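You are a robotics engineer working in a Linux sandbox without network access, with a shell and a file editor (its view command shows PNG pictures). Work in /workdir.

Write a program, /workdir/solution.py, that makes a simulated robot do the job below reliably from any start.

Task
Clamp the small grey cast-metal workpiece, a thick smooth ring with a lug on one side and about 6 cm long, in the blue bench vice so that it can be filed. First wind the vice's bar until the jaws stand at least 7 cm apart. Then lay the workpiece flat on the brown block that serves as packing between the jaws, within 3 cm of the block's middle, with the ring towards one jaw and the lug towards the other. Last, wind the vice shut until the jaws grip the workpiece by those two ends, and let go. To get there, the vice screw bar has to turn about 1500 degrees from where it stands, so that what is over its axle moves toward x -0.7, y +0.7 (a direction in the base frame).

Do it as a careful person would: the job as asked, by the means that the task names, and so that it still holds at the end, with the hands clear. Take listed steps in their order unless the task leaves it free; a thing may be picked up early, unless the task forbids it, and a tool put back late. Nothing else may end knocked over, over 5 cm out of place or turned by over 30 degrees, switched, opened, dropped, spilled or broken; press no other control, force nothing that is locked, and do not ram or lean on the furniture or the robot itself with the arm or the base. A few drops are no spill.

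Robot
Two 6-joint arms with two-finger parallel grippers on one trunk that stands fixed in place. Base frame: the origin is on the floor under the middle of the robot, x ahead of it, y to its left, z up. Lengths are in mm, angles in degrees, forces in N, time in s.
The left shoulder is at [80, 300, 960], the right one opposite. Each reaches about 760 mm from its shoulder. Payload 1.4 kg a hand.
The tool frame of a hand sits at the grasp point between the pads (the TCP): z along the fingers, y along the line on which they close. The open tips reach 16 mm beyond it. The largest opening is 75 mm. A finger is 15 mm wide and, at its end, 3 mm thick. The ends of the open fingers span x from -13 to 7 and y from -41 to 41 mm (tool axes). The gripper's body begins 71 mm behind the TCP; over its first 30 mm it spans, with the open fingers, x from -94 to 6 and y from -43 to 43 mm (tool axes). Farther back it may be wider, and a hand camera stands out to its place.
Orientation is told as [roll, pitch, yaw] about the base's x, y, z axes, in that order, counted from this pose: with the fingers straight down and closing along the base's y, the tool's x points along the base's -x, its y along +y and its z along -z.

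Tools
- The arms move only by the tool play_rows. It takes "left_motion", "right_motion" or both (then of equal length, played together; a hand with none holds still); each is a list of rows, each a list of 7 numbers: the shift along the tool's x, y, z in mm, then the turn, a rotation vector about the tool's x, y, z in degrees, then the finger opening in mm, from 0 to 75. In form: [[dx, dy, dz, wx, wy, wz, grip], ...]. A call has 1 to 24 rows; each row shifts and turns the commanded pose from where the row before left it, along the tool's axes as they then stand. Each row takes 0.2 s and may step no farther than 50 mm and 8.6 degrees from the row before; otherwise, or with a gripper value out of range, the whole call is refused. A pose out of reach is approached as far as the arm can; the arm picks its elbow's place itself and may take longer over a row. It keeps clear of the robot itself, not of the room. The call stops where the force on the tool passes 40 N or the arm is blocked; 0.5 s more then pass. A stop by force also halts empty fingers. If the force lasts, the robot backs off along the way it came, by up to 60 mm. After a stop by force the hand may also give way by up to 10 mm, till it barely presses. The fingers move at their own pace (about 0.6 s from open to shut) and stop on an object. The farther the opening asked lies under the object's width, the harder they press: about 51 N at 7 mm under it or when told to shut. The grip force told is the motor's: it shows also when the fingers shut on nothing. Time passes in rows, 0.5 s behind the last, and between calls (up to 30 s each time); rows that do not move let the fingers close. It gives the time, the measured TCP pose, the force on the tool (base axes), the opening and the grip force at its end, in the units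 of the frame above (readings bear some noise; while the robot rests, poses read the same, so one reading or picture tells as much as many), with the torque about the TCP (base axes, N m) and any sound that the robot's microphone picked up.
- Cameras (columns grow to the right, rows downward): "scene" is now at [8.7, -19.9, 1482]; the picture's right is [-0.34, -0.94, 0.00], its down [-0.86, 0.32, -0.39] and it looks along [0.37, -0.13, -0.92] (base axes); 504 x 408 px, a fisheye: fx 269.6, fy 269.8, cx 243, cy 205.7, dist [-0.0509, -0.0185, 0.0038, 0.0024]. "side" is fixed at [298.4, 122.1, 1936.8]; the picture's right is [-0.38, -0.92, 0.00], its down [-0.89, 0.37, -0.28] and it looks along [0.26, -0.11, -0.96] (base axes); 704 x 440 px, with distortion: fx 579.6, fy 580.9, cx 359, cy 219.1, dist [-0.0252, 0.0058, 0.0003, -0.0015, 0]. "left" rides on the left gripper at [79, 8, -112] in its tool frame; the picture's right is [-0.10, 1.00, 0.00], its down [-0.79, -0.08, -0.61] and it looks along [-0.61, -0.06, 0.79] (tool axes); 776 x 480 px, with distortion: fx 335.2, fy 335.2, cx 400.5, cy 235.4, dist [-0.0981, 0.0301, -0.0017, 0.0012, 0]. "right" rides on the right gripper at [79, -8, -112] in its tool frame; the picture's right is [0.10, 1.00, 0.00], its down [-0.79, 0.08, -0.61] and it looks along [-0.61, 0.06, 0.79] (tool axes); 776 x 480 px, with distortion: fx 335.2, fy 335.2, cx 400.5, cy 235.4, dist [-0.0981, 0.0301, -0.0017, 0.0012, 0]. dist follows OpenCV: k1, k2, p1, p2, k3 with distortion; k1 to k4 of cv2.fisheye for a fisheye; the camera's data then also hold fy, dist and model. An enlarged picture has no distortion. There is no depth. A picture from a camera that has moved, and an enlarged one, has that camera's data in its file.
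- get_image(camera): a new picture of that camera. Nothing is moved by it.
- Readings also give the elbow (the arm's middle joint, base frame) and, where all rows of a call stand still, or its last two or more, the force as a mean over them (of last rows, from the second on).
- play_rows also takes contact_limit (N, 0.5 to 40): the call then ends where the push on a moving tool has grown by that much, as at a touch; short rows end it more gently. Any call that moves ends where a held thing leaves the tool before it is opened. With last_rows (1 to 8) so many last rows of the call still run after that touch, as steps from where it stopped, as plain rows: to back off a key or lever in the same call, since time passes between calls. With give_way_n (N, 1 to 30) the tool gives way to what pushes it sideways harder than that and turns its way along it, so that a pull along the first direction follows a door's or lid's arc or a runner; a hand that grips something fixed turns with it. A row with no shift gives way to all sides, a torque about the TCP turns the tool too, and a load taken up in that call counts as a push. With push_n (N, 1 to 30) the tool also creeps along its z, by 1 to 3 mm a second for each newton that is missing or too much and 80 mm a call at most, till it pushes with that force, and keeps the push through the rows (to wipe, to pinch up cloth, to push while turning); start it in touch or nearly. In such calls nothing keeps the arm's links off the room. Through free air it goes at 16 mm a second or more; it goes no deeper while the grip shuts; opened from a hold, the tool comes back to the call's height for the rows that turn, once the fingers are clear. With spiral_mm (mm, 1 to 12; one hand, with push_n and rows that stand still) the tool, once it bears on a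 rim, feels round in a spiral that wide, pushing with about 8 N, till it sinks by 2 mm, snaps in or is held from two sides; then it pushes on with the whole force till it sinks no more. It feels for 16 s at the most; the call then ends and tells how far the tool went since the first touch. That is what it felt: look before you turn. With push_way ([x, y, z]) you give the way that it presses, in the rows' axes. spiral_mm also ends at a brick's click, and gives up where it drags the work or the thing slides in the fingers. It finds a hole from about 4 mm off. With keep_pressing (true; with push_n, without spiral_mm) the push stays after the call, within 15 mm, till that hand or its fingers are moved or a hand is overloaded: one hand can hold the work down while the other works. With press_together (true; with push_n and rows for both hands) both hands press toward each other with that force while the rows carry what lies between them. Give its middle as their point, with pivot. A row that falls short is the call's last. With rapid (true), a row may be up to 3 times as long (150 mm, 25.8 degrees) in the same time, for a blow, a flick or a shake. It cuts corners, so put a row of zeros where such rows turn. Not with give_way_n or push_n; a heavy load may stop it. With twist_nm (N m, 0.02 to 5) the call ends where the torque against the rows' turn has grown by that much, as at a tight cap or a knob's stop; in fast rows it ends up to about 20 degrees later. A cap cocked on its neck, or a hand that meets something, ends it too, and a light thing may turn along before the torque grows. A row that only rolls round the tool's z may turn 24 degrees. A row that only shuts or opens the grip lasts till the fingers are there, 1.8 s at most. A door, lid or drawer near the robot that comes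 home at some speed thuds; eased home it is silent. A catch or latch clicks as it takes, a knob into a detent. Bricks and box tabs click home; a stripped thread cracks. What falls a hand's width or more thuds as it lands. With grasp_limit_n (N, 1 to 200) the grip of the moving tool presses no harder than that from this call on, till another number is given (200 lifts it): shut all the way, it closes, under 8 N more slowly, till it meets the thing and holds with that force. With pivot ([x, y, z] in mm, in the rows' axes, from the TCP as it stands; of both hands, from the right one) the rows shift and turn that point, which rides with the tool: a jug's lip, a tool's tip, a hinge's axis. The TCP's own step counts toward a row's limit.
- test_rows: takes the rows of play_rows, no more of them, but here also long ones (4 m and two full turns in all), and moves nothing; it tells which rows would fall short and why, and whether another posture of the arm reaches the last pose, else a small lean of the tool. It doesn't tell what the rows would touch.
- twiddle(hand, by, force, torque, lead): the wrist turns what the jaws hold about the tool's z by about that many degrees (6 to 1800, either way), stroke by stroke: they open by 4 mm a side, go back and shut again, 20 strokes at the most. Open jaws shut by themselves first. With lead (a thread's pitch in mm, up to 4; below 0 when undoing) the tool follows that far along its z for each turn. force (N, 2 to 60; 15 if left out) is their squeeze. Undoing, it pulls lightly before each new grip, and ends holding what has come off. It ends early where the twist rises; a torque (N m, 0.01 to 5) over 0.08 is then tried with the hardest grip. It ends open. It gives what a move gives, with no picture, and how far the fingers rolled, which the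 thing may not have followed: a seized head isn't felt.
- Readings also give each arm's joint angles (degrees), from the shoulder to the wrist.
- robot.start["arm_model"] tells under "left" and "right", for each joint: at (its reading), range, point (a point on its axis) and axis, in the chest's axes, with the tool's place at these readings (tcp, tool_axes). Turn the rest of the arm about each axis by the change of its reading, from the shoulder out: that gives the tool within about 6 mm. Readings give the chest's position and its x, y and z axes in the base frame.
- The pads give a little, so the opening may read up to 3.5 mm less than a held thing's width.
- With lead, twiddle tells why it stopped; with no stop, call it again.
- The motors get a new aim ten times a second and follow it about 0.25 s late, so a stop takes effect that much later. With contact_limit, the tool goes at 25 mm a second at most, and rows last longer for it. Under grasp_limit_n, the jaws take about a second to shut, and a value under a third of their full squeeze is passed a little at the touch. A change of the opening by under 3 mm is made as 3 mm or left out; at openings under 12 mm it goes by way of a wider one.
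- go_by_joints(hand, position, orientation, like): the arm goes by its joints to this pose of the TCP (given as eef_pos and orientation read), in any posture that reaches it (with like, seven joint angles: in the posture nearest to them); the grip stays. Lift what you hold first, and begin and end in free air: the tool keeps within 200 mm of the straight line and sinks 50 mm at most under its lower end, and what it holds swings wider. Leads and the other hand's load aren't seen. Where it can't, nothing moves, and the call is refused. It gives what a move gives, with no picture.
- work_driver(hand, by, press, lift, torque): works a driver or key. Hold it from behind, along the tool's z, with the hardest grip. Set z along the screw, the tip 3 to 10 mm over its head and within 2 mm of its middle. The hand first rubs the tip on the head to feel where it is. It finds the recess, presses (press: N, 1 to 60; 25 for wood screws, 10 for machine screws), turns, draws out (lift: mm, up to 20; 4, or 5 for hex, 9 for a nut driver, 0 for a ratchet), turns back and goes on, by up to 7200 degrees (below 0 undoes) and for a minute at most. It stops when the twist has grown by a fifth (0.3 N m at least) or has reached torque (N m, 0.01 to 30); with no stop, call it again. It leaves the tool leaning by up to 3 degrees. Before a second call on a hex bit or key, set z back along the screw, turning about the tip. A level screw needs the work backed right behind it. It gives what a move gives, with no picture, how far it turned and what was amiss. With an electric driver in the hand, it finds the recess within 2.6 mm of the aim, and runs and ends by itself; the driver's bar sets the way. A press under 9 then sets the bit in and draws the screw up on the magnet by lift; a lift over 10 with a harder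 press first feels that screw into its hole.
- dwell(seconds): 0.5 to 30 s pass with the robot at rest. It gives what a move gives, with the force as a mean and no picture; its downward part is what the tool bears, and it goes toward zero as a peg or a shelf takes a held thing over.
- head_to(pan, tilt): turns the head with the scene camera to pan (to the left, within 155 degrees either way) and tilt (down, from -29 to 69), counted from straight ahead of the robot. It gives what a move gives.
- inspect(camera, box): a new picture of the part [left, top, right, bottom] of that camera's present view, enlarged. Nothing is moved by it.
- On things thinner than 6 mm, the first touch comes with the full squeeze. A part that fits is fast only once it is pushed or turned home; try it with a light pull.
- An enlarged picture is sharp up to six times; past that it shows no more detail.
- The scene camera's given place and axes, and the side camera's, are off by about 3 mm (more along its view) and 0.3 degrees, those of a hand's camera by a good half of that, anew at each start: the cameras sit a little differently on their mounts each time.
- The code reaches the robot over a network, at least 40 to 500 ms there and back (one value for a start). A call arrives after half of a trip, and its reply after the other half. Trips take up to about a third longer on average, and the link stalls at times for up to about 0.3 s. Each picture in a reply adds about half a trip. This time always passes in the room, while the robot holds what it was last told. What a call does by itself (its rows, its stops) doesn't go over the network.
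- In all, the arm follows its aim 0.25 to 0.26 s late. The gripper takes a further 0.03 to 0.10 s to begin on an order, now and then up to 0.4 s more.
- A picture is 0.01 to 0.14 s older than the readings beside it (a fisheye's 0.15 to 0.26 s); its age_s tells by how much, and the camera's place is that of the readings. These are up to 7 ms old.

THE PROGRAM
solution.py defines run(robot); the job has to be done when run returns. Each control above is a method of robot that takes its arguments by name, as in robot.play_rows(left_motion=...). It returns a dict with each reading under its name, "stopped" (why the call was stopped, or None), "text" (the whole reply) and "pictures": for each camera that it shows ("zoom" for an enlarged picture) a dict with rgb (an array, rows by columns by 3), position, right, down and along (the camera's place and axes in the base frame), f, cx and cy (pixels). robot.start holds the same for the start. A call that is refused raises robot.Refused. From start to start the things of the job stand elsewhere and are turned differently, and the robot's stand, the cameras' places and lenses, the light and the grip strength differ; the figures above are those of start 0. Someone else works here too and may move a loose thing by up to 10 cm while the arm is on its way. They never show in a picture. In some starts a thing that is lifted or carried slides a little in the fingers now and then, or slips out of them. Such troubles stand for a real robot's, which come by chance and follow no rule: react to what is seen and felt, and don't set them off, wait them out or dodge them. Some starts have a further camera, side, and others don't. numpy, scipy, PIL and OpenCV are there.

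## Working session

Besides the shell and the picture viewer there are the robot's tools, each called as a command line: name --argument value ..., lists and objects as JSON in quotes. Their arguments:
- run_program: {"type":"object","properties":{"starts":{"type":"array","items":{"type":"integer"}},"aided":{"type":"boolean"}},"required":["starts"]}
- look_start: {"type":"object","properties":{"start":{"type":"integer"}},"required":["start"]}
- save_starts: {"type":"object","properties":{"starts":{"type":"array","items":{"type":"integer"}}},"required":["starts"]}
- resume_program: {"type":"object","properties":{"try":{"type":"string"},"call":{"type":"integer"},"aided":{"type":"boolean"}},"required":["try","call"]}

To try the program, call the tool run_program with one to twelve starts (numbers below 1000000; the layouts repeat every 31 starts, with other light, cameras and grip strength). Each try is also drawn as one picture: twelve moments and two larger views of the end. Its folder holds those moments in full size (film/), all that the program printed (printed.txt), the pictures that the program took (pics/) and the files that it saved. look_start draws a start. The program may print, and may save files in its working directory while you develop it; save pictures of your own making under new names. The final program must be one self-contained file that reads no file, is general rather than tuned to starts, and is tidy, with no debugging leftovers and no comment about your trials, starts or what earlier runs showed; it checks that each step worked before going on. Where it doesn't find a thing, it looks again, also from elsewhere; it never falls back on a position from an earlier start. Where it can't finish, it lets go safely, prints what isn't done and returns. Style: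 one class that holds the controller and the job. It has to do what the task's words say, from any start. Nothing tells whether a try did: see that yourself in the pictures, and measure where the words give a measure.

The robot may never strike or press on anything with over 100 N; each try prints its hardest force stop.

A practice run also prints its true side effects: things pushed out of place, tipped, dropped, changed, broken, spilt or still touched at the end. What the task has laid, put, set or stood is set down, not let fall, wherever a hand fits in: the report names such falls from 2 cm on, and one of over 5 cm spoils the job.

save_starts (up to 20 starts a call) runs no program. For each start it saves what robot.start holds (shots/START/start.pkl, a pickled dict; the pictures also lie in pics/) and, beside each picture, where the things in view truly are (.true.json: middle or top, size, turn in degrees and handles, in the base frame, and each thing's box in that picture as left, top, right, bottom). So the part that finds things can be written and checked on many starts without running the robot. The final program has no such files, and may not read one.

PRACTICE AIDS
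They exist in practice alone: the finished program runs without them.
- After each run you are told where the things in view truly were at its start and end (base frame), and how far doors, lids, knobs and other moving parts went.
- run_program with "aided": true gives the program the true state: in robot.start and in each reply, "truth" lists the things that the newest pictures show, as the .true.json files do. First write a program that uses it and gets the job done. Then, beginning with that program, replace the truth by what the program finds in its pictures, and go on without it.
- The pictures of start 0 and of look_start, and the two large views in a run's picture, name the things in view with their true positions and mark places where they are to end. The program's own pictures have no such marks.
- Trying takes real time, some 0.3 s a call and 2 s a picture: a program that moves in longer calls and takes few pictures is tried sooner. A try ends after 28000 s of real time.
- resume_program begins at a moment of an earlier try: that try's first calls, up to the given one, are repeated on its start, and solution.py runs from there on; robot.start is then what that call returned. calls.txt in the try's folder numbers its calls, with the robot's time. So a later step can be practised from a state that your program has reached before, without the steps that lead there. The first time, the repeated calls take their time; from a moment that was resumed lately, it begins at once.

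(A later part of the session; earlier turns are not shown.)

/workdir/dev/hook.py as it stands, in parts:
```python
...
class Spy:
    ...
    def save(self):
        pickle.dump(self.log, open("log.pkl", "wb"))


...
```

View /workdir/runs/022_start98/film.png

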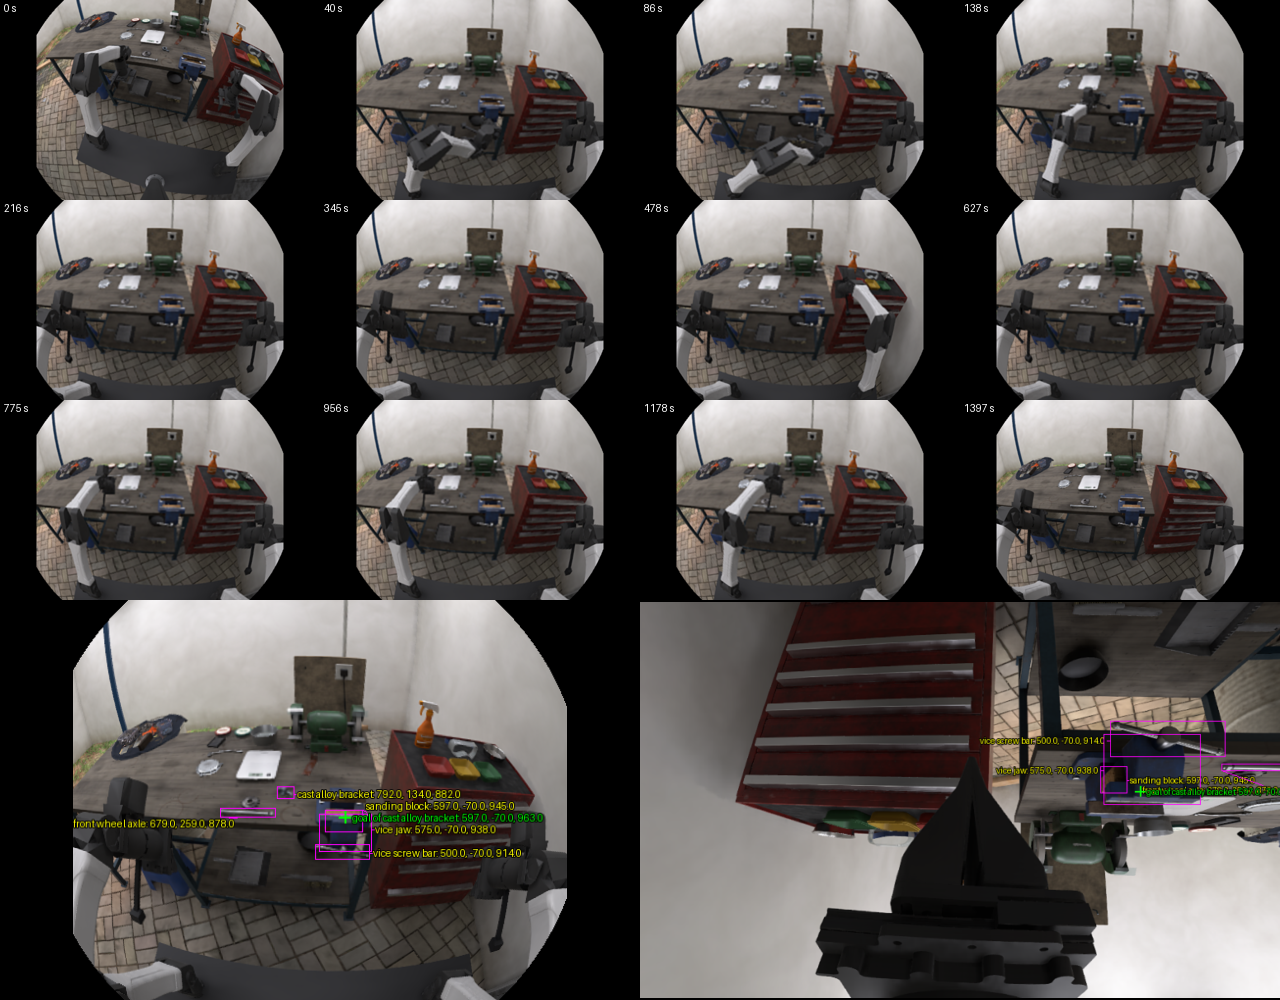

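```bash
cd /workdir; ls runs/022_start98/pics | head -60; sed -n 1,330p dev/core.py
```

```text
000_left.json
000_left.png
000_right.json
000_right.png
000_scene.json
000_scene.png
000_side.json
000_side.png
010_scene.json
010_scene.png
011_zoom.json
011_zoom.png
013_scene.json
013_scene.png
014_zoom.json
014_zoom.png
019_left.json
019_left.png
021_left.json
021_left.png
109_zoom.json
109_zoom.png
110_zoom.json
110_zoom.png
111_zoom.json
111_zoom.png
115_left.json
115_left.png
120_left.json
120_left.png
129_zoom.json
129_zoom.png
130_zoom.json
130_zoom.png
134_left.json
134_left.png
140_left.json
140_left.png
148_zoom.json
148_zoom.png
149_zoom.json
149_zoom.png
150_zoom.json
150_zoom.png
152_zoom.json
152_zoom.png
153_zoom.json
153_zoom.png
154_zoom.json
154_zoom.png
155_zoom.json
155_zoom.png
157_zoom.json
157_zoom.png
158_zoom.json
158_zoom.png
161_left.json
161_left.png
164_left.json
164_left.png
"""Clamp the cast ring in the bench vice: wind open, lay the ring on the block, wind shut.

Lengths are in mm and angles in degrees. Planning is done in the vice frame: its origin lies on
the bench top under the middle of the fixed jaw's face, x runs along the screw away from the bar,
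and z is up. The workpiece frame lies under the middle of the ring, with x towards the lug.
"""
import heapq
import itertools
import re
from collections import namedtuple

import cv2
import numpy as np
from scipy.spatial import ConvexHull
from scipy.spatial.transform import Rotation

HANDS = ("left", "right")
OTHER = {"left": "right", "right": "left"}
MIRROR = {"left": -1.0, "right": 1.0}
UP = np.array([0.0, 0.0, 1.0])

# The arm. Joints: turn, shoulder, elbow, wrist pitch, wrist swing, roll (the same for both sides).
SHOULDER_OUT, UPPER_ARM, FOREARM, WRIST, ELBOW_STRAIGHT = 20.0, 264.0, 252.2, 74.0, 13.75
WRIST_TO_TCP = np.array([44.0, 0.0, 166.4])
JOINT_LOW = np.array([-140.0, -88.0, ELBOW_STRAIGHT + 8, -88.0, -88.0, -118.0])
JOINT_HIGH = np.array([140.0, 118.0, 175.0, 88.0, 88.0, 118.0])
STIFFNESS = np.array([80.0, 80.0, 80.0, 10.0, 10.0, 10.0])  # N m per radian
PARKED = np.array([0.0, -30.0, 105.0, 70.0, 0.0, 0.0])
OPEN, AJAR = 75.0, 50.0
TIP_CORNER, PINCH_POINT = np.array([[6.5, 0.0, 16.0], [0.0, 0.0, 8.0]])

# The vice and the workpiece.
DEGREES_PER_MM = 60.0
AXLE_HEIGHT, BAR_OUT, BAR_HALF, BAR_RADIUS = 46.0, 74.5, 85.0, 4.7
BLOCK_FROM_JAW, BLOCK_TOP = 25.0, 92.0
BENCH_EDGE = -12.0
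RING_RADIUS, HOLE_RADIUS, RING_HEIGHT = 17.0, 11.0, 18.0
EAR_END, LUG_END = -21.0, 41.0

# Pinching: the hand's headings and leans that are tried, and the fingertips' heights over the support.
AZIMUTHS = np.arange(0.0, 360.0, 10.0)
TILTS = np.array([10.0, 20.0, 30.0, 38.0, 45.0, 50.0, 55.0, 59.0, 63.0, 66.0, 69.0])
LIFTS, HIGH_LIFT = (4.0, 9.0), 14.0
CARRY, BLOCKED, CLUTTER_HEIGHT = 50.0, 9.0, 21.0
HOPELESS = 200.0  # a plan's cost that counts as no plan
MOST_STEPS = 24

# Dragging: how far short of the ring's middle the fingertips go into its hole.
HOOK_SHORT = 3.0

# Winding: the place on the shut fingers that pushes the bar, its circle, and the stand before it.
CRANK_POINT, CRANK_RADIUS, CRANK_STANDOFF = np.array([-5.0, 0.0, 0.0]), 64.0, 45.0
CRANK_LEAD = 17.0
WIDE, GRIPPED = 77.0, 61.0  # the jaws' opening for loading, and with the workpiece clamped by its ends
MOST_TWIST = 0.42  # N m that the hand leans on the bar with, before it also trails
FINGER_AXIS = np.array([0.39, 0.0, 0.92])

Sighting = namedtuple("Sighting", "pose information ring lug")
Station = namedtuple("Station", "hand place azimuth tilt lift")


# ---------------------------------------------------------------------------------- geometry

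def turn(vector):
    return Rotation.from_rotvec(np.array(vector, float), degrees=True).as_matrix()


def turn_about(axis, angle):
    return turn(np.multiply.outer(angle, np.eye(3)[axis]).reshape(-1, 3)).reshape(*np.shape(angle), 3, 3)


def rotation_vector(matrix):
    return Rotation.from_matrix(matrix).as_rotvec(degrees=True)


def frame(rotation=np.eye(3), position=(0.0, 0.0, 0.0)):
    """One pose matrix, or a stack of them."""
    stack = np.broadcast_shapes(np.shape(rotation)[:-2], np.shape(position)[:-1])
    pose = np.zeros((*stack, 4, 4))
    pose[..., :3, :3], pose[..., :3, 3], pose[..., 3, 3] = rotation, position, 1.0
    return pose


def difference(pose, other):
    """The shift and the turn, in the common frame, that lead from the other pose to this one."""
    return np.concatenate([(pose - other)[:3, 3], rotation_vector(pose[:3, :3] @ other[:3, :3].T)])


def displaced(pose, six):
    return frame(turn(six[..., 3:]) @ pose[..., :3, :3], pose[..., :3, 3] + six[..., :3])


def lever_matrix(pose):
    """Takes a small move given in the pose's own frame to the same move in the outer frame."""
    rotation = pose[:3, :3]
    return np.block([[rotation, np.radians(np.cross(pose[:3, 3], rotation.T).T)], [np.zeros((3, 3)), rotation]])


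def shift(vector):
    return frame(position=vector)


def small_move(six):
    return frame(turn(six[3:6]), six[:3])


def six_of(pose):
    return np.concatenate([pose[..., :3, 3], rotation_vector(pose[..., :3, :3])], axis=-1)


def inverse(pose):
    return np.linalg.inv(pose)


def apply(pose, points):
    return np.asarray(points, float) @ np.swapaxes(pose[..., :3, :3], -1, -2) + pose[..., None, :3, 3]


def unit(vectors):
    return vectors / (np.linalg.norm(vectors, axis=-1, keepdims=True) + 1e-12)


def wrap(angle, period=360.0):
    return (angle + period / 2) % period - period / 2


def heading(vector):
    return np.degrees(np.arctan2(vector[..., 1], vector[..., 0]))


def direction(angle):
    angle = np.radians(angle)
    return np.stack([np.cos(angle), np.sin(angle), 0 * angle], axis=-1)


def flat_pose(x, y, z, yaw):
    return frame(turn_about(2, yaw), (x, y, z))


def hand_turn(azimuth, tilt, roll=0.0):
    """Fingers leaning by tilt from straight down towards azimuth, then rolled about themselves."""
    return turn_about(2, azimuth) @ turn_about(1, 180.0 - np.asarray(tilt)) @ turn_about(2, roll)


def straight(start, end, step=8.0):
    """Poses along a straight line, without the first."""
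    way = difference(end, start)
    count = int(max(np.linalg.norm(way[:3]) / step, np.linalg.norm(way[3:]) / 4.0)) + 1
    return displaced(start, np.arange(1, count + 1)[:, None] / count * way)


def pinch_pose(place, azimuth, tilt, lift):
    """The tool about a ring that lies at this place, with the fingertips lift above what it lies on."""
    rotation = hand_turn(azimuth, tilt)
    height = lift - (rotation @ (TIP_CORNER - PINCH_POINT))[..., 2]
    return frame(rotation, place + np.multiply.outer(height, UP) - rotation @ PINCH_POINT)


def hook_pose(place, azimuth, tilt, roll):
    """The shut fingertips in the hole of a ring at this place, and the slope of the edge that rests on its rim."""
    rotation, side = hand_turn(azimuth, tilt, roll), -np.sign(roll)[..., None] * np.eye(3)[1]
    rise = (rotation[..., 2, :] * unit(side / 3.0 - UP)).sum(-1)
    depth = np.clip(0.8 * rise * (HOLE_RADIUS - HOOK_SHORT), 0.0, None)
    tip = place - HOOK_SHORT * direction(azimuth) + np.multiply.outer(RING_HEIGHT - depth, UP)
    return frame(rotation, tip - (rotation @ (TIP_CORNER + 3.0 * side)[..., None])[..., 0]), np.degrees(np.arcsin(rise))


def drawn_back(pose):
    """The offset from which the empty hand comes in to this pose."""
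    return 30.0 * UP - 60.0 * pose[..., :3, 2]


# -------------------------------------------------------------------------------- kinematics

def arm_points(joints):
    """Elbow, wrist pitch axis and wrist centre, from the arm's mount."""
    outward = direction(joints[..., 0])
    point, points = SHOULDER_OUT * outward, []
    leans = np.cumsum(joints[..., 1:4], axis=-1) - [0.0, ELBOW_STRAIGHT, 0.0]
    for k, length in enumerate((UPPER_ARM, FOREARM, WRIST)):
        lean = np.radians(leans[..., k, None])
        point = point + length * (np.sin(lean) * outward + np.cos(lean) * [0.0, 0.0, 1.0])
        points.append(point)
    return points


def forward(joints):
    """The tool's pose from the arm's mount."""
    rotation = (turn_about(2, joints[..., 0]) @ turn_about(1, joints[..., 1:4].sum(-1))
                @ turn_about(0, joints[..., 4]) @ turn_about(2, joints[..., 5]))
    return frame(rotation, arm_points(joints)[2] + rotation @ WRIST_TO_TCP)


def backward(pose):
    """Joints for a tool pose from the arm's mount; out of reach gives the arm at full stretch towards it."""
    wrist = pose[..., :3, 3] - pose[..., :3, :3] @ WRIST_TO_TCP
    azimuth = heading(wrist)
    rest = turn_about(2, -azimuth) @ pose[..., :3, :3]
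    pitch = np.arctan2(rest[..., 0, 2], rest[..., 2, 2]) % (2 * np.pi)
    out = np.hypot(wrist[..., 0], wrist[..., 1]) - SHOULDER_OUT - WRIST * np.sin(pitch)
    up = wrist[..., 2] - WRIST * np.cos(pitch)
    bend = np.arccos(np.clip((out**2 + up**2 - UPPER_ARM**2 - FOREARM**2) / (2 * UPPER_ARM * FOREARM), -1, 1))
    bend = np.maximum(bend, np.radians(JOINT_LOW[2] - ELBOW_STRAIGHT))
    shoulder = np.arctan2(out, up) - np.arctan2(FOREARM * np.sin(bend), UPPER_ARM + FOREARM * np.cos(bend))
    elbow = bend + np.radians(ELBOW_STRAIGHT)
    swing = -np.arcsin(np.clip(rest[..., 1, 2], -1, 1))
    roll = np.arctan2(rest[..., 1, 0], rest[..., 1, 1])
    return np.degrees(np.stack([np.radians(azimuth), shoulder, elbow, pitch - shoulder - elbow, swing, roll], -1))


def joint_room(joints):
    """How far the tightest joint is from its end; negative where the pose can't be taken."""
    return np.minimum(joints - JOINT_LOW, JOINT_HIGH - joints).min(-1)


# ------------------------------------------------------------------------------------ shapes

def corners(*spans):
    return np.array(list(itertools.product(*spans)), float)


def circle(radius, count):
    return radius * direction((np.arange(count) + 0.5) * 360.0 / count)


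def extruded(profile, half_width):
    return np.array([(x, side * half_width, z) for x, z in profile for side in (-1, 1)], float)


def cylinder(radius, low, high, x=0.0, count=24):
    return np.vstack([circle(radius, count) + (x, 0.0, z) for z in (low, high)])


def solid(points, stuff, part, rounding=0.0):
    """A convex piece: the hull of the points, grown by the rounding."""
    hull = ConvexHull(points)
    faces = hull.equations
    edges = [(*np.delete(simplex, k), f, g)
             for f, (simplex, neighbours) in enumerate(zip(hull.simplices, hull.neighbors))
             for k, g in enumerate(neighbours) if f < g and faces[f, :3] @ faces[g, :3] < 0.9999]
    planes = np.unique(faces.round(5), axis=0) - [0.0, 0.0, 0.0, rounding]
    return dict(points=points, faces=faces, planes=planes, edges=np.array(edges),
                stuff=stuff, part=part, rounding=rounding)


def placed(pieces, pose):
    back = inverse(pose)
    return [dict(piece, points=apply(pose, piece["points"]), faces=piece["faces"] @ back,
                 planes=piece["planes"] @ back) for piece in pieces]


def vice_halves():
    """The fixed half, and the moving half with the block that rides on it, as they stand with the jaws shut."""
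    plate = corners((0, 8.2), (-70.5, 70.5), (99, 125))
    jaw = corners((10.7, 23.5), (-68.3, 68.3), (101.3, 123.8))
    rim = circle(18.5, 16)
    rim = rim + np.c_[np.where(rim[:, 0] > 0, 100.9, 13.1), np.sign(rim[:, 1]) * 63.8, np.zeros(16)]
    fixed = [solid(plate, "steel", "vice"), solid(jaw, "blue", "vice", 2.5),
             solid(corners((13.4, 112.7), (-37.2, 37.2), (5, 66.6)), "blue", "vice", 2.5),
             solid(extruded([(13.4, 64), (48, 64), (36.1, 123.6), (13.4, 123.6)], 37.2), "blue", "vice", 2.5),
             solid(np.vstack([rim + (0, 0, 2.5), rim + (0, 0, 11.5)]), "blue", "vice", 2.5)]
    hub = cylinder(14.5, 56, 85, count=16)[:, ::-1] + (0, 0, AXLE_HEIGHT)
    lower = extruded([(11.1, 33.5), (53.4, 33.5), (53.4, 69.2), (39.7, 95.7), (11.1, 95.7)], 34.7)
    upper = extruded([(11.1, 90.7), (39.7, 95.7), (32.3, 123.2), (11.1, 123.2)], 34.7)
    moving = [solid(points * (-1, 1, 1), stuff, "jaw", rounding) for points, stuff, rounding in (
        (plate, "steel", 0.0), (jaw, "blue", 2.5), (lower, "blue", 2.5), (upper, "blue", 2.5),
        (hub, "steel", 0.0), (corners((-90, 12), (-17, 17), (30, 62)), "steel", 0.0))]
    block = corners(BLOCK_FROM_JAW + np.array([-28, 28]), (-52, 52), (65, BLOCK_TOP - 3))
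    return fixed, moving + [solid(block, "cork", "block", 3.0)]


FIXED_HALF, MOVING_HALF = vice_halves()
BAR = [solid(corners((-0.1, 0.1), (-0.1, 0.1), (5 - BAR_HALF, BAR_HALF - 5)), "steel", "bar", BAR_RADIUS)]
BENCH = [solid(corners((BENCH_EDGE, 900), (-190, 1500), (-900, 0)), "wood", "bench")]
WORKPIECE = [solid(cylinder(RING_RADIUS - 0.6, 0.6, RING_HEIGHT - 0.8), "cast", "ring", 0.7),
             solid(corners((15, 31), (-4.5, 4.5), (0.6, 7.4)), "cast", "lug", 0.6),
             solid(cylinder(5.5, 0.6, 11.6, x=35.0, count=12), "cast", "lug", 0.6),
             solid(corners((EAR_END + 0.6, -15), (-5, 5), (1, 17)), "cast", "ears", 0.6)]
WORKPIECE_POINTS = np.vstack([piece["points"] for piece in WORKPIECE])
WORKPIECE_BALLS = np.array([(0, 0, 9, 20), (25, 0, 4, 7), (35, 0, 6, 8)], float)


def spoke(angle):
    """The direction of the bar at this angle, which counts from upright towards +y, the way that opens."""
    return direction(90.0 - angle)[..., (2, 0, 1)]


def hub_at(gap):
    return np.array([-gap - BAR_OUT, 0.0, AXLE_HEIGHT])


def vice_pieces(gap, bar=None):
    pieces = FIXED_HALF + placed(MOVING_HALF, shift((-gap, 0.0, 0.0)))
    return pieces if bar is None else pieces + placed(BAR, frame(turn_about(0, -bar), hub_at(gap)))


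def distance_to(pieces, points):
    """Distance of each point from the nearest piece: negative inside, on the safe side at corners."""
    columns = np.ascontiguousarray(points.reshape(-1, 3).T, np.float32)
    nearest = np.full(columns.shape[1], 1e3, np.float32)
    for piece in pieces:
        planes = piece["planes"].astype(np.float32)
        np.minimum(nearest, (planes[:, :3] @ columns + planes[:, 3:]).max(0), out=nearest)
    return nearest.reshape(points.shape[:-1])


def finger_section(z):
    """Back edge (tool x) and thickness of a finger at this tool z."""
    return np.interp(-z, (-16, -4, 16, 31, 44), (-5, -15, -32, -55, -93)), 3.0 + (16.0 - z) / 3.0


def carriage(opening, side):
    return corners((-94, -35), side * (opening / 2 + np.array([0, 42])), (-52, -75))


def hand_balls(hand, opening):
    """The hand as balls in the tool frame: x, y, z, radius. The fingertips may come nearer to things than the rest."""
    balls = []
    for z in (16, 10, 4, -4, -12, -21, -31, -44, -56):
        back, thickness = finger_section(z)
        for x in np.linspace(back, 6.5, 2 + int(-back / 18)):
            balls += [(x, side * (opening / 2 + y), z, np.interp(z, (-40, 10), (0, -3)))
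                      for side in (-1, 1) for y in (0, thickness)]
    body = [corners((-94, -60, -27, 7), (-43, -14, 14, 43), (-62, -88)), carriage(opening, 1), carriage(opening, -1)]
    balls += [(*point, 0) for point in np.vstack(body)]
    balls += [(-44, 0, -105, 32), (-44, 0, -135, 32), (-44, 0, -166, 48), (-88, 0, -100, 18)]
    balls += [(x, 0, -128, 7) for x in (5, 25, 45, 62)] + [(85.5, -8 * MIRROR[hand], -120.5, 13)]
    return np.array(balls, float)
```

```bash
cd /workdir; python -c "
from PIL import Image
ims=[Image.open(f'runs/022_start98/pics/{n}.png').convert('RGB') for n in ['129_zoom','148_zoom','140_left','161_left']]
print([i.size for i in ims])
W=Image.new('RGB',(1500,1100))
W.paste(ims[0].resize((600,600)),(0,0));W.paste(ims[1].resize((600,600)),(700,0))
W.paste(ims[2].resize((750,464)),(0,620));W.paste(ims[3].resize((750,464)),(750,620))
W.save('dev/v/a.png')"
```

```text
[(504, 504), (504, 504), (776, 480), (776, 480)]Traceback (most recent call last):
  File "<string>", line 8, in <module>
    W.save('dev/v/a.png')
    ~~~~~~^^^^^^^^^^^^^^^
    fp = builtins.open(filename, "w+b")
FileNotFoundError: [Errno 2] No such file or directory: 'dev/v/a.png'
```

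View /workdir/dev/v/a.png

```text
The path /workdir/dev/v/a.png does not exist. Please provide a valid path.
```

```bash
cd /workdir; sed -n 330,739p dev/core.py
```

```text
def hand_hulls(opening):
    """Point sets whose hulls cover the fingers and the gripper's body, in the tool frame."""
    hulls = [corners((-95, 8), (-44, 44), (-92, -56)), carriage(opening, 1), carriage(opening, -1)]
    for side, levels in itertools.product((-1, 1), ((16, -16), (-16, -31), (-31, -44, -66))):
        hulls.append(np.vstack([corners((finger_section(z)[0], 7),
                                        side * (opening / 2 + np.array([0, finger_section(z)[1]])), (z,))
                                for z in levels]))
    return hulls


# ------------------------------------------------------------------------------------ vision

def camera_pose(picture):
    left, _, right = np.linalg.svd(np.array([picture["right"], picture["down"], picture["along"]]).T)
    return frame(left @ right, picture["position"])


def project(picture, points):
    """Pixels of points given in the camera's frame."""
    depth = np.maximum(points[..., 2], 1.0)
    x, y = points[..., 0] / depth, points[..., 1] / depth
    square, k = x * x + y * y, picture.get("dist")
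    if picture.get("model") == "fisheye":
        angle = np.arctan(np.sqrt(square))
        scale = angle * np.polyval([*k[3::-1], 1.0], angle**2) / np.sqrt(square + 1e-12)
        x, y = x * scale, y * scale
    elif k is not None:
        square = np.minimum(square, 4.0)
        scale = np.polyval([k[4], k[1], k[0], 1.0], square)
        x, y = (x * scale + 2 * k[2] * x * y + k[3] * (square + 2 * x * x),
                y * scale + k[2] * (square + 2 * y * y) + 2 * k[3] * x * y)
    return np.stack([picture["f"] * x + picture["cx"], picture.get("fy", picture["f"]) * y + picture["cy"]], -1)


def sample(image, pixels):
    pixels = pixels.astype(np.float32)
    return cv2.remap(image, pixels[..., 0], pixels[..., 1], cv2.INTER_LINEAR, borderMode=cv2.BORDER_REPLICATE)


def view_of(picture):
    """The picture with its layers: relative blueness and brightness, then both as they are."""
    rgb = cv2.GaussianBlur(picture["rgb"].astype(np.float32), (0, 0), 0.8)
    light, blue = rgb.sum(2) + 30.0, rgb[..., 2] - rgb[..., 0]
    layers = np.dstack([blue / light, 0.15 * np.log(light), blue, light]).astype(np.float32)
    return dict(picture, layers=layers, hidden=np.zeros(light.shape, np.uint8))


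def hide(view, hulls, margin):
    """Mark what lies behind these point sets (camera frame) as not to be looked at."""
    cover = np.zeros_like(view["hidden"])
    for hull in hulls:
        if hull[:, 2].min() > 5:
            cv2.fillConvexPoly(cover, cv2.convexHull(project(view, hull).astype(np.int32)), 1)
    size = 2 * int(margin * view["f"]) + 1
    view["hidden"] |= cv2.dilate(cover, np.ones((size, size), np.uint8))


def in_sight(view, points):
    pixels = project(view, points)
    size = np.array(view["hidden"].shape[::-1])
    inside = (points[..., 2] > 20) & (pixels > 3).all(-1) & (pixels < size - 4).all(-1)
    pixels = np.clip(pixels, 0, size - 1).astype(int)
    return inside & (view["hidden"][pixels[..., 1], pixels[..., 0]] == 0)


def first_hit(pieces, eye, points):
    """Along the rays from the eye through the points: depth of the first piece past the point, and its number."""
    rays = points - eye
    nearest, which = np.full(len(rays), np.inf), np.full(len(rays), -1)
    for number, piece in enumerate(pieces):
        planes = piece["planes"]
        slope = planes[:, :3] @ rays.T
        slope[np.abs(slope) < 1e-9] = 1e-9
        cut = -(planes[:, :3] @ eye + planes[:, 3])[:, None] / slope
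        enter, leave = np.where(slope < 0, cut, -np.inf).max(0), np.where(slope > 0, cut, np.inf).min(0)
        hit = (enter < leave) & (enter > 0) & (enter < nearest)
        nearest[hit], which[hit] = enter[hit], number
    return (nearest - 1) * np.linalg.norm(rays, axis=1), which


def pick(edges, keep):
    return {name: values[keep] for name, values in edges.items()}


def joined(*sets):
    return {name: np.concatenate([edges[name] for edges in sets]) for name in sets[0]}


def outline(pieces, eye, step=2.5):
    """Visible points on the pieces' outlines, with normals that point to the less blue side."""
    points, normals, owners = [], [], []
    for number, piece in enumerate(pieces):
        front = piece["faces"][:, :3] @ eye + piece["faces"][:, 3] > 0
        edges = piece["edges"][front[piece["edges"][:, 2]] != front[piece["edges"][:, 3]]]
        start, way = piece["points"][edges[:, 0]], np.diff(piece["points"][edges[:, :2]], axis=1)[:, 0]
        normal = unit(np.cross(way, start - eye))
        normal *= np.sign(((start - piece["points"].mean(0)) * normal).sum(1))[:, None]
        counts = (np.linalg.norm(way, axis=1) / step + 0.7).astype(int)
        edge = np.repeat(np.arange(len(edges)), counts)
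        part = (np.arange(len(edge)) - (np.cumsum(counts) - counts)[edge] + 0.5) / counts[edge]
        points.append(start[edge] + part[:, None] * way[edge] + normal[edge] * piece["rounding"])
        normals.append(normal[edge])
        owners.append(np.full(len(edge), number))
    points, normals, owners = np.vstack(points), np.vstack(normals), np.concatenate(owners)
    rounding = np.array([piece["rounding"] for piece in pieces])[owners]
    inner = first_hit(pieces, eye, points - normals)[1]
    depth, outer = first_hit(pieces, eye, points + normals * (1.0 + 0.45 * rounding[:, None]))
    ranks = {"blue": 2, "cast": 1, "steel": 0, "wood": 0, "cork": -1}
    blueness = np.array([ranks[piece["stuff"]] for piece in pieces] + [0])
    sign = np.sign(blueness[owners] - blueness[outer])
    edges = dict(point=points, normal=normals * sign[:, None], layer=np.zeros(len(points), int),
                 part=np.array([piece["part"] for piece in pieces])[owners])
    return pick(edges, (inner == owners) & (depth > -3 - rounding) & (sign != 0))


def workpiece_rims():
    """Points round the bright top faces, normals to the darker side, part, and whether a wall must show below."""
    rims = []
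    for part, x, z, radius, sense in (("ring", 0, 17.6, HOLE_RADIUS, -1), ("ring", 0, 17.2, RING_RADIUS, 1),
                                      ("lug", 35, 11.8, 2.6, -1), ("lug", 35, 11.4, 6.0, 1)):
        rims += [(radius * out + (x, 0, z), sense * out, part, sense > 0)
                 for out in circle(1.0, int(4 * radius)) if sense < 0 or abs(out[0]) < 0.93]
    for side, along in itertools.product((-1, 1), np.linspace(0.0, 1.0, 4)):
        rims += [((EAR_END + 0.3, side * (1.8 + 3.0 * along), 16.5), (-1, 0, 0), "ears", False)]
        rims += [((EAR_END + 1.0 + 2.0 * along, side * y, 16.5), (0, side * sense, 0), "ears", False)
                 for y, sense in ((5.6, 1), (0.9, -1))]
    return [np.array(column) for column in zip(*rims)]


WORKPIECE_RIMS = workpiece_rims()


def workpiece_edges(pose, eye, others=()):
    """The workpiece's outline, and the rims of its top faces, as far as they can be seen."""
    pieces = placed(WORKPIECE, pose) + list(others)
    edges = outline(pieces, eye, 1.5)
    points, normals, parts, walled = WORKPIECE_RIMS
    points, normals = apply(pose, points), normals @ pose[:3, :3].T
    sight = unit(points - eye)
    shown = first_hit(pieces, eye, points + pose[:3, 2] * 1.5)[0] > -1.0
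    across = unit(np.cross(np.cross(pose[:3, 2], normals), sight))
    across *= np.sign((across * normals).sum(1))[:, None]
    rims = dict(point=points, normal=across, layer=np.ones(len(points), int), part=parts)
    return joined(pick(edges, np.isin(edges["part"], ("ring", "lug"))),
                  pick(rims, shown & ~(walled & ((normals * sight).sum(1) > -0.1))))


def seen_from(view, camera, edges):
    """The edges that the view shows, with their pixels and their normals in the picture."""
    back = inverse(camera)
    edges = pick(edges, in_sight(view, apply(back, edges["point"])))
    pixels = project(view, apply(back, edges["point"]))
    beside = project(view, apply(back, edges["point"] + 0.2 * edges["normal"]))
    return dict(edges, pixel=pixels, across=unit(beside - pixels))


def slopes(view, blur):
    """For both layers, the way downhill at each pixel, nearly of length one on a clear edge."""
    smooth = cv2.GaussianBlur(view["layers"][..., :2], (0, 0), blur)
    slope = -np.stack(np.gradient(smooth, axis=(1, 0)), -1)
    slope /= np.linalg.norm(slope, axis=-1, keepdims=True) + 0.012 / blur
    return slope.reshape(*smooth.shape[:2], 4).astype(np.float32)


def agreement(field, edges, offsets):
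    """How well the picture's slopes agree with the edges when these are moved by each pixel offset."""
    weights = (np.eye(2)[edges["layer"]][:, :, None] * edges["across"][:, None]).reshape(-1, 4)
    scores = [np.einsum("onk,nk->o", sample(field, edges["pixel"] + some[:, None]), weights)
              for some in np.array_split(offsets, len(offsets) // 4000 + 1)]
    return np.concatenate(scores) / len(weights)


def pixel_grid(reach, step):
    span = np.arange(-int(reach / step), int(reach / step) + 1) * step
    return corners(span, span)


def fit_edges(view, edges, model, spread, reaches):
    """Least-squares fit of model(x), the edges' points in the camera's frame, to the picture.

    x starts at zero with the covariance spread; reaches are the search widths in pixels. Gives
    x, the information matrix of the picture alone, and for each edge point whether it was found.
    """
    prior = np.linalg.inv(spread)
    x, rows = np.zeros(len(prior)), np.arange(len(edges["layer"]))
    for reach in reaches:
        points = model(x)
        pixels, pixel_size = project(view, points), np.median(points[:, 2]) / view["f"]
        steps = np.arange(-reach - 1.5, reach + 1.6, 0.5)
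        profile = sample(view["layers"], pixels[:, None] + steps[:, None] * edges["across"][:, None])
        drop, steps = profile[:, :-4] - profile[:, 4:], steps[2:-2]
        strength, plain = drop[rows, :, edges["layer"]], drop[rows, :, edges["layer"] + 2]
        best = np.argmax(strength * np.exp(-0.5 * (steps / reach) ** 2), axis=1)
        plain = plain * (np.abs(steps - steps[best][:, None]) <= 2.5)
        peak = np.maximum(plain - 0.5 * plain.max(1, keepdims=True), 0) + 1e-9
        offset = (peak * steps).sum(1) / peak.sum(1)
        strength = strength[rows, best] * (plain.max(1) > 0)
        noise = np.hypot(0.7, 0.6 / pixel_size)
        weight = np.clip((strength - 0.003) / 0.015, 0, 1) / (1 + (3 * offset / reach) ** 2) / (3 * noise) ** 2
        slope = np.stack([((project(view, model(x + 1e-3 * axis)) - pixels) * edges["across"]).sum(1) / 1e-3
                          for axis in np.eye(len(x))], axis=1)
        information = slope.T @ (slope * weight[:, None])
        x = x + np.linalg.solve(information + prior, slope.T @ (weight * offset) - prior @ x)
    return x, information, (strength > 0.005) & (np.abs(offset) < 1.5 * noise)


def narrowing(widest, narrowest=2.5):
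    return np.geomspace(max(widest, narrowest), narrowest, 6)


def variances(*sigmas):
    return np.diag(np.square(np.array(sigmas, float)))


LYING = variances(3, 3, 0.01, 0.01, 0.01, 6)


def top_view(view, camera, middle, half, step, height):
    """The picture's layers laid out on a level square about the middle, and the points of that square."""
    span = np.arange(-half, half + 0.1, step)
    points = np.stack([*np.meshgrid(middle[0] + span, middle[1] + span), np.full((len(span),) * 2, height)], -1)
    local = apply(inverse(camera), points)
    return sample(view["layers"], project(view, local)), points, in_sight(view, local)


def ray_through(view, pixel):
    """The unit ray of a pixel, in the camera's frame."""
    ray = np.array([0.0, 0.0, 1.0])
    for _ in range(30):
        ray[:2] += (pixel - project(view, 1e3 * ray)) / view["f"]
    return unit(ray)


def vice_candidates(view):
    """Pixels in the middle of brown patches that have strong blue on all sides, the best first."""
    rgb = cv2.GaussianBlur(view["rgb"].astype(np.float32), (0, 0), 0.7)
    red, green, blue = np.moveaxis(rgb, -1, 0)
    tint = view["layers"][..., 0] - np.median(view["layers"][..., 0])
    brown = ((tint < -0.06) & (green > 0.55 * red) & (green > 1.15 * blue)).astype(np.float32)
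    strong_blue = (tint > 0.09).astype(np.float32)
    score = cv2.GaussianBlur(strong_blue, (0, 0), view["f"] / 25) * (0.03 + cv2.GaussianBlur(brown, (0, 0), view["f"] / 60))
    pixels = []
    while len(pixels) < 3 and score.max() > 0.002:
        pixels.append(np.array(cv2.minMaxLoc(score)[3], float))
        cv2.circle(score, tuple(int(value) for value in pixels[-1]), int(view["f"] / 8), 0.0, -1)
    return pixels


def fit_vice(view, camera, gap, bar, loose):
    """Refine the camera's pose in the vice frame and the jaws' opening; also gives the share of edges found."""
    spread = variances(20, 20, 20, 0.4, 0.4, 8, 10) if loose else variances(1, 1, 1, 0.1, 0.1, 0.2, 4)
    for widest in (0.012 * view["f"], 4.0) if loose else (0.005 * view["f"], 3.0):
        edges = seen_from(view, camera, outline(vice_pieces(gap, bar), camera[:3, 3]))
        edges = pick(edges, edges["part"] != "bar")
        if len(edges["part"]) < 60:
            return camera, gap, 0.0
        slide = np.outer(edges["part"] != "vice", (-1.0, 0.0, 0.0))
        back = inverse(camera)
        x, _, found = fit_edges(view, edges, lambda x: apply(back @ small_move(x), edges["point"] + x[6] * slide),
                                spread, narrowing(widest))
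        camera, gap = inverse(small_move(x)) @ camera, gap + x[6]
    return camera, gap, found.mean()


def search_vice(view):
    """The vice near the middle of an enlarged picture: camera pose in its frame, opening, share of edges found."""
    camera = camera_pose(view)
    size = np.array(view["hidden"].shape[::-1])
    ray = camera[:3, :3] @ ray_through(view, size / 2)
    blur = view["f"] / 300
    field, offsets, guesses = slopes(view, blur), pixel_grid(0.2 * size[0], 1.5 * blur), []
    for yaw, height in itertools.product(heading(ray) + np.arange(-100, 101, 8), (760.0, 830.0, 900.0, 970.0)):
        block = camera[:3, 3] + ray * (height + BLOCK_TOP - camera[2, 3]) / ray[2]
        vice = frame(turn_about(2, yaw), block) @ shift((55.0 - BLOCK_FROM_JAW, 0.0, -BLOCK_TOP))
        local = inverse(vice) @ camera
        edges = seen_from(view, local, outline(vice_pieces(55.0), local[:3, 3], 7.0))
        if len(edges["part"]) > 40:
            scores = agreement(field, edges, offsets)
            depth = np.linalg.norm(block - camera[:3, 3]) * (ray @ camera[:3, 2])
            moved = np.append(offsets[scores.argmax()], 0.0) * depth / view["f"]
            guesses.append((scores.max(), local @ shift(-moved)))
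    guesses.sort(key=lambda guess: -guess[0])
    fits = [fit_vice(view, local, 55.0, None, True) for _, local in guesses[:4]]
    camera, gap, _ = max(fits, key=lambda fit: fit[2], default=(camera, 55.0, 0.0))
    fits = [fit_vice(view, camera @ shift((0.0, down, 0.0)), gap + wider, None, True)
            for wider, down in itertools.product((-6.0, 0.0, 6.0, 14.0), (-3.0, 3.0))]
    return max(fits, key=lambda fit: fit[2])


def find_bar(view, camera, gap):
    """The bar's angle, and by how much it stands out from any other angle."""
    angles, eye, back = np.arange(0.0, 180.0, 1.5), camera[:3, 3], inverse(camera)
    spokes = spoke(angles)
    along = np.concatenate([np.arange(-76.0, -19, 3), np.arange(22.0, 77, 3)])
    middle = hub_at(gap) + along[:, None] * spokes[:, None]
    across = unit(np.cross(spokes[:, None], middle - eye))
    score = np.zeros(middle.shape[:2])
    for side in (-1, 1):
        inner, outer = (sample(view["layers"], project(view, apply(back, middle + across * side * offset)))
                        for offset in (BAR_RADIUS - 1.7, BAR_RADIUS + 1.7))
        step = np.linalg.norm((inner - outer)[..., :2], axis=-1)
        score += step / (step + 0.03)
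    free = first_hit(vice_pieces(gap), eye, middle.reshape(-1, 3))[0].reshape(score.shape) > 0
    free &= in_sight(view, apply(back, middle))
    score = ((score * free).sum(1) + 8 * np.median(score)) / (free.sum(1) + 8)
    best = angles[score.argmax()]
    return best, score.max() - score[np.abs(wrap(angles - best, 180.0)) > 15].max()


def fit_hand_camera(view, camera, spread, pieces):
    """The hand camera's pose in the vice frame, the picture's information on it, and the share of edges found."""
    edges = outline(pieces, camera[:3, 3], 2.0)
    edges = pick(edges, np.isin(edges["part"], ("vice", "jaw", "block")))
    sigma = np.sqrt(np.diag(spread))
    distance = np.linalg.norm(edges["point"] - camera[:3, 3], axis=1).mean()
    reach = np.clip(2.5 * view["f"] * (sigma[:2].max() / distance + np.radians(sigma[3:5].max())), 12, 70)
    blur = max(1.5, reach / 25)
    field, offsets, guesses = slopes(view, blur), pixel_grid(reach, blur), []
    for roll in (-6, -3, 0, 3, 6) if sigma[5] > 1.2 else (0,):
        rolled = camera @ frame(turn_about(2, roll))
        seen = seen_from(view, rolled, pick(edges, slice(None, None, 2)))
        if len(seen["part"]) > 25:
            scores, middle = agreement(field, seen, offsets), seen["pixel"].mean(0)
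            swing = np.cross(ray_through(view, middle + offsets[scores.argmax()]), ray_through(view, middle))
            guesses.append((scores.max(), rolled @ frame(turn(np.degrees(swing)))))
    if not guesses:
        return camera, np.zeros((6, 6)), 0.0
    camera = max(guesses, key=lambda guess: guess[0])[1]
    for widest in (max(6.0, reach / 4), 5.0):
        edges = seen_from(view, camera, outline(pieces, camera[:3, 3], 2.0))
        edges = pick(edges, np.isin(edges["part"], ("vice", "jaw", "block")))
        if len(edges["part"]) < 50:
            return camera, np.zeros((6, 6)), 0.0
        back = inverse(camera)
        x, information, found = fit_edges(view, edges, lambda x: apply(inverse(small_move(x)) @ back, edges["point"]),
                                          variances(15, 15, 15, 4, 4, 4), narrowing(widest))
        camera = camera @ small_move(x)
    return camera, information, found.mean()


def ring_candidates(view, camera, middle, half, floor, count):
    """The places on a level square where the picture looks most like the ring's top face."""
    step = 1.2
    layers, points, visible = top_view(view, camera, middle, half, step, floor + RING_HEIGHT)
    field = slopes(dict(layers=layers), 1.2) * visible[..., None]
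    span = np.arange(-16, 17) * step
    spokes = np.dstack(np.meshgrid(span, span))
    radius = np.linalg.norm(spokes, axis=2)
    outer, inner = (np.exp(-0.5 * ((radius - rim) / step) ** 2) for rim in (RING_RADIUS, HOLE_RADIUS))
    kernel = np.dstack([unit(spokes) * outer[..., None], unit(spokes) * (0.6 * outer - 1.5 * inner)[..., None]])
    score = sum(cv2.filter2D(np.float32(field[..., k]), -1, np.float32(kernel[..., k])) for k in range(4))
    places = []
    for _ in range(count):
        column, row = cv2.minMaxLoc(score)[3]
        places.append(points[row, column] - (0.0, 0.0, RING_HEIGHT))
        cv2.circle(score, (column, row), 14, -1e3, -1)
    return places


def fit_workpiece(view, camera, pose, spread, widest, others):
    """Refine the workpiece's pose; gives it with the picture's information and the shares of edges found."""
    for reach in (widest, 3.0):
        edges = seen_from(view, camera, workpiece_edges(pose, camera[:3, 3], others))
        if (edges["part"] == "ring").sum() < 25:
            return Sighting(pose, np.zeros((6, 6)), 0.0, 0.0)
        own, onward = apply(inverse(pose), edges["point"]), inverse(camera) @ pose
        x, information, found = fit_edges(view, edges, lambda x: apply(onward @ small_move(x), own), spread,
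                                          narrowing(reach))
        pose = pose @ small_move(x)
    ring = edges["part"] == "ring"
    return Sighting(pose, information, found[ring].mean(), found[~ring].sum() / ((~ring).sum() + 25))


def best_of(sightings, pose):
    return max(sightings, key=lambda seen: seen.ring + seen.lug, default=Sighting(pose, np.zeros((6, 6)), 0.0, 0.0))


def track_workpiece(view, camera, pose, reach, spread, others):
    """The workpiece within reach mm of this pose across the line of sight."""
    edges = seen_from(view, camera, workpiece_edges(pose, camera[:3, 3], others))
    if len(edges["part"]) < 25:
        return best_of([], pose)
    pixel_size = apply(inverse(camera), [pose[:3, 3]])[0, 2] / view["f"]
    blur = max(1.3, 0.7 / pixel_size)
    offsets = pixel_grid(reach / pixel_size, blur)
    offset = offsets[agreement(slopes(view, blur), edges, offsets).argmax()]
    return fit_workpiece(view, camera, shift(camera[:3, :2] @ offset * pixel_size) @ pose, spread, 4 * blur, others)


def search_workpiece(view, camera, place, others):
    """The workpiece lying flat, turned any way, with its ring near this place."""
    eye, field = camera[:3, 3], slopes(view, 1.3)
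    edges = seen_from(view, camera, workpiece_edges(shift(place), eye, others))
    edges = pick(edges, edges["part"] == "ring")
    if len(edges["part"]) < 25:
        return best_of([], shift(place))
    nearby = place + np.c_[pixel_grid(4.0, 0.5), np.zeros(17 * 17)]
    pixels = project(view, apply(inverse(camera), np.vstack([place, nearby])))
    place = nearby[agreement(field, edges, pixels[1:] - pixels[0]).argmax()]
    guesses = []
    for yaw in np.arange(0.0, 360.0, 6.0):
        pose = flat_pose(*place, yaw)
        edges = seen_from(view, camera, workpiece_edges(pose, eye, others))
        edges = pick(edges, edges["part"] != "ring")
        count = len(edges["part"])
        if count and distance_to(others, apply(pose, WORKPIECE_POINTS)).min() > -3.0:
            guesses.append((agreement(field, edges, pixel_grid(1.0, 1.0)).max() * count / (count + 25), pose))
    guesses.sort(key=lambda guess: -guess[0])
    return best_of([fit_workpiece(view, camera, pose, LYING, 4.0, others) for _, pose in guesses[:3]], shift(place))
```

```bash
cd /workdir; ls; python -c "
from PIL import Image
ims=[Image.open(f'runs/022_start98/pics/{n}.png').convert('RGB') for n in ['129_zoom','148_zoom','140_left','161_left']]
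W=Image.new('RGB',(1500,1100))
W.paste(ims[0].resize((600,600)),(0,0));W.paste(ims[1].resize((600,600)),(700,0))
W.paste(ims[2].resize((750,464)),(0,620));W.paste(ims[3].resize((750,464)),(750,620))
W.save('v/a.png')"
```

```text
dev
mont.py
pics
runs
shots
solution.py
start0
summ.py
v
```

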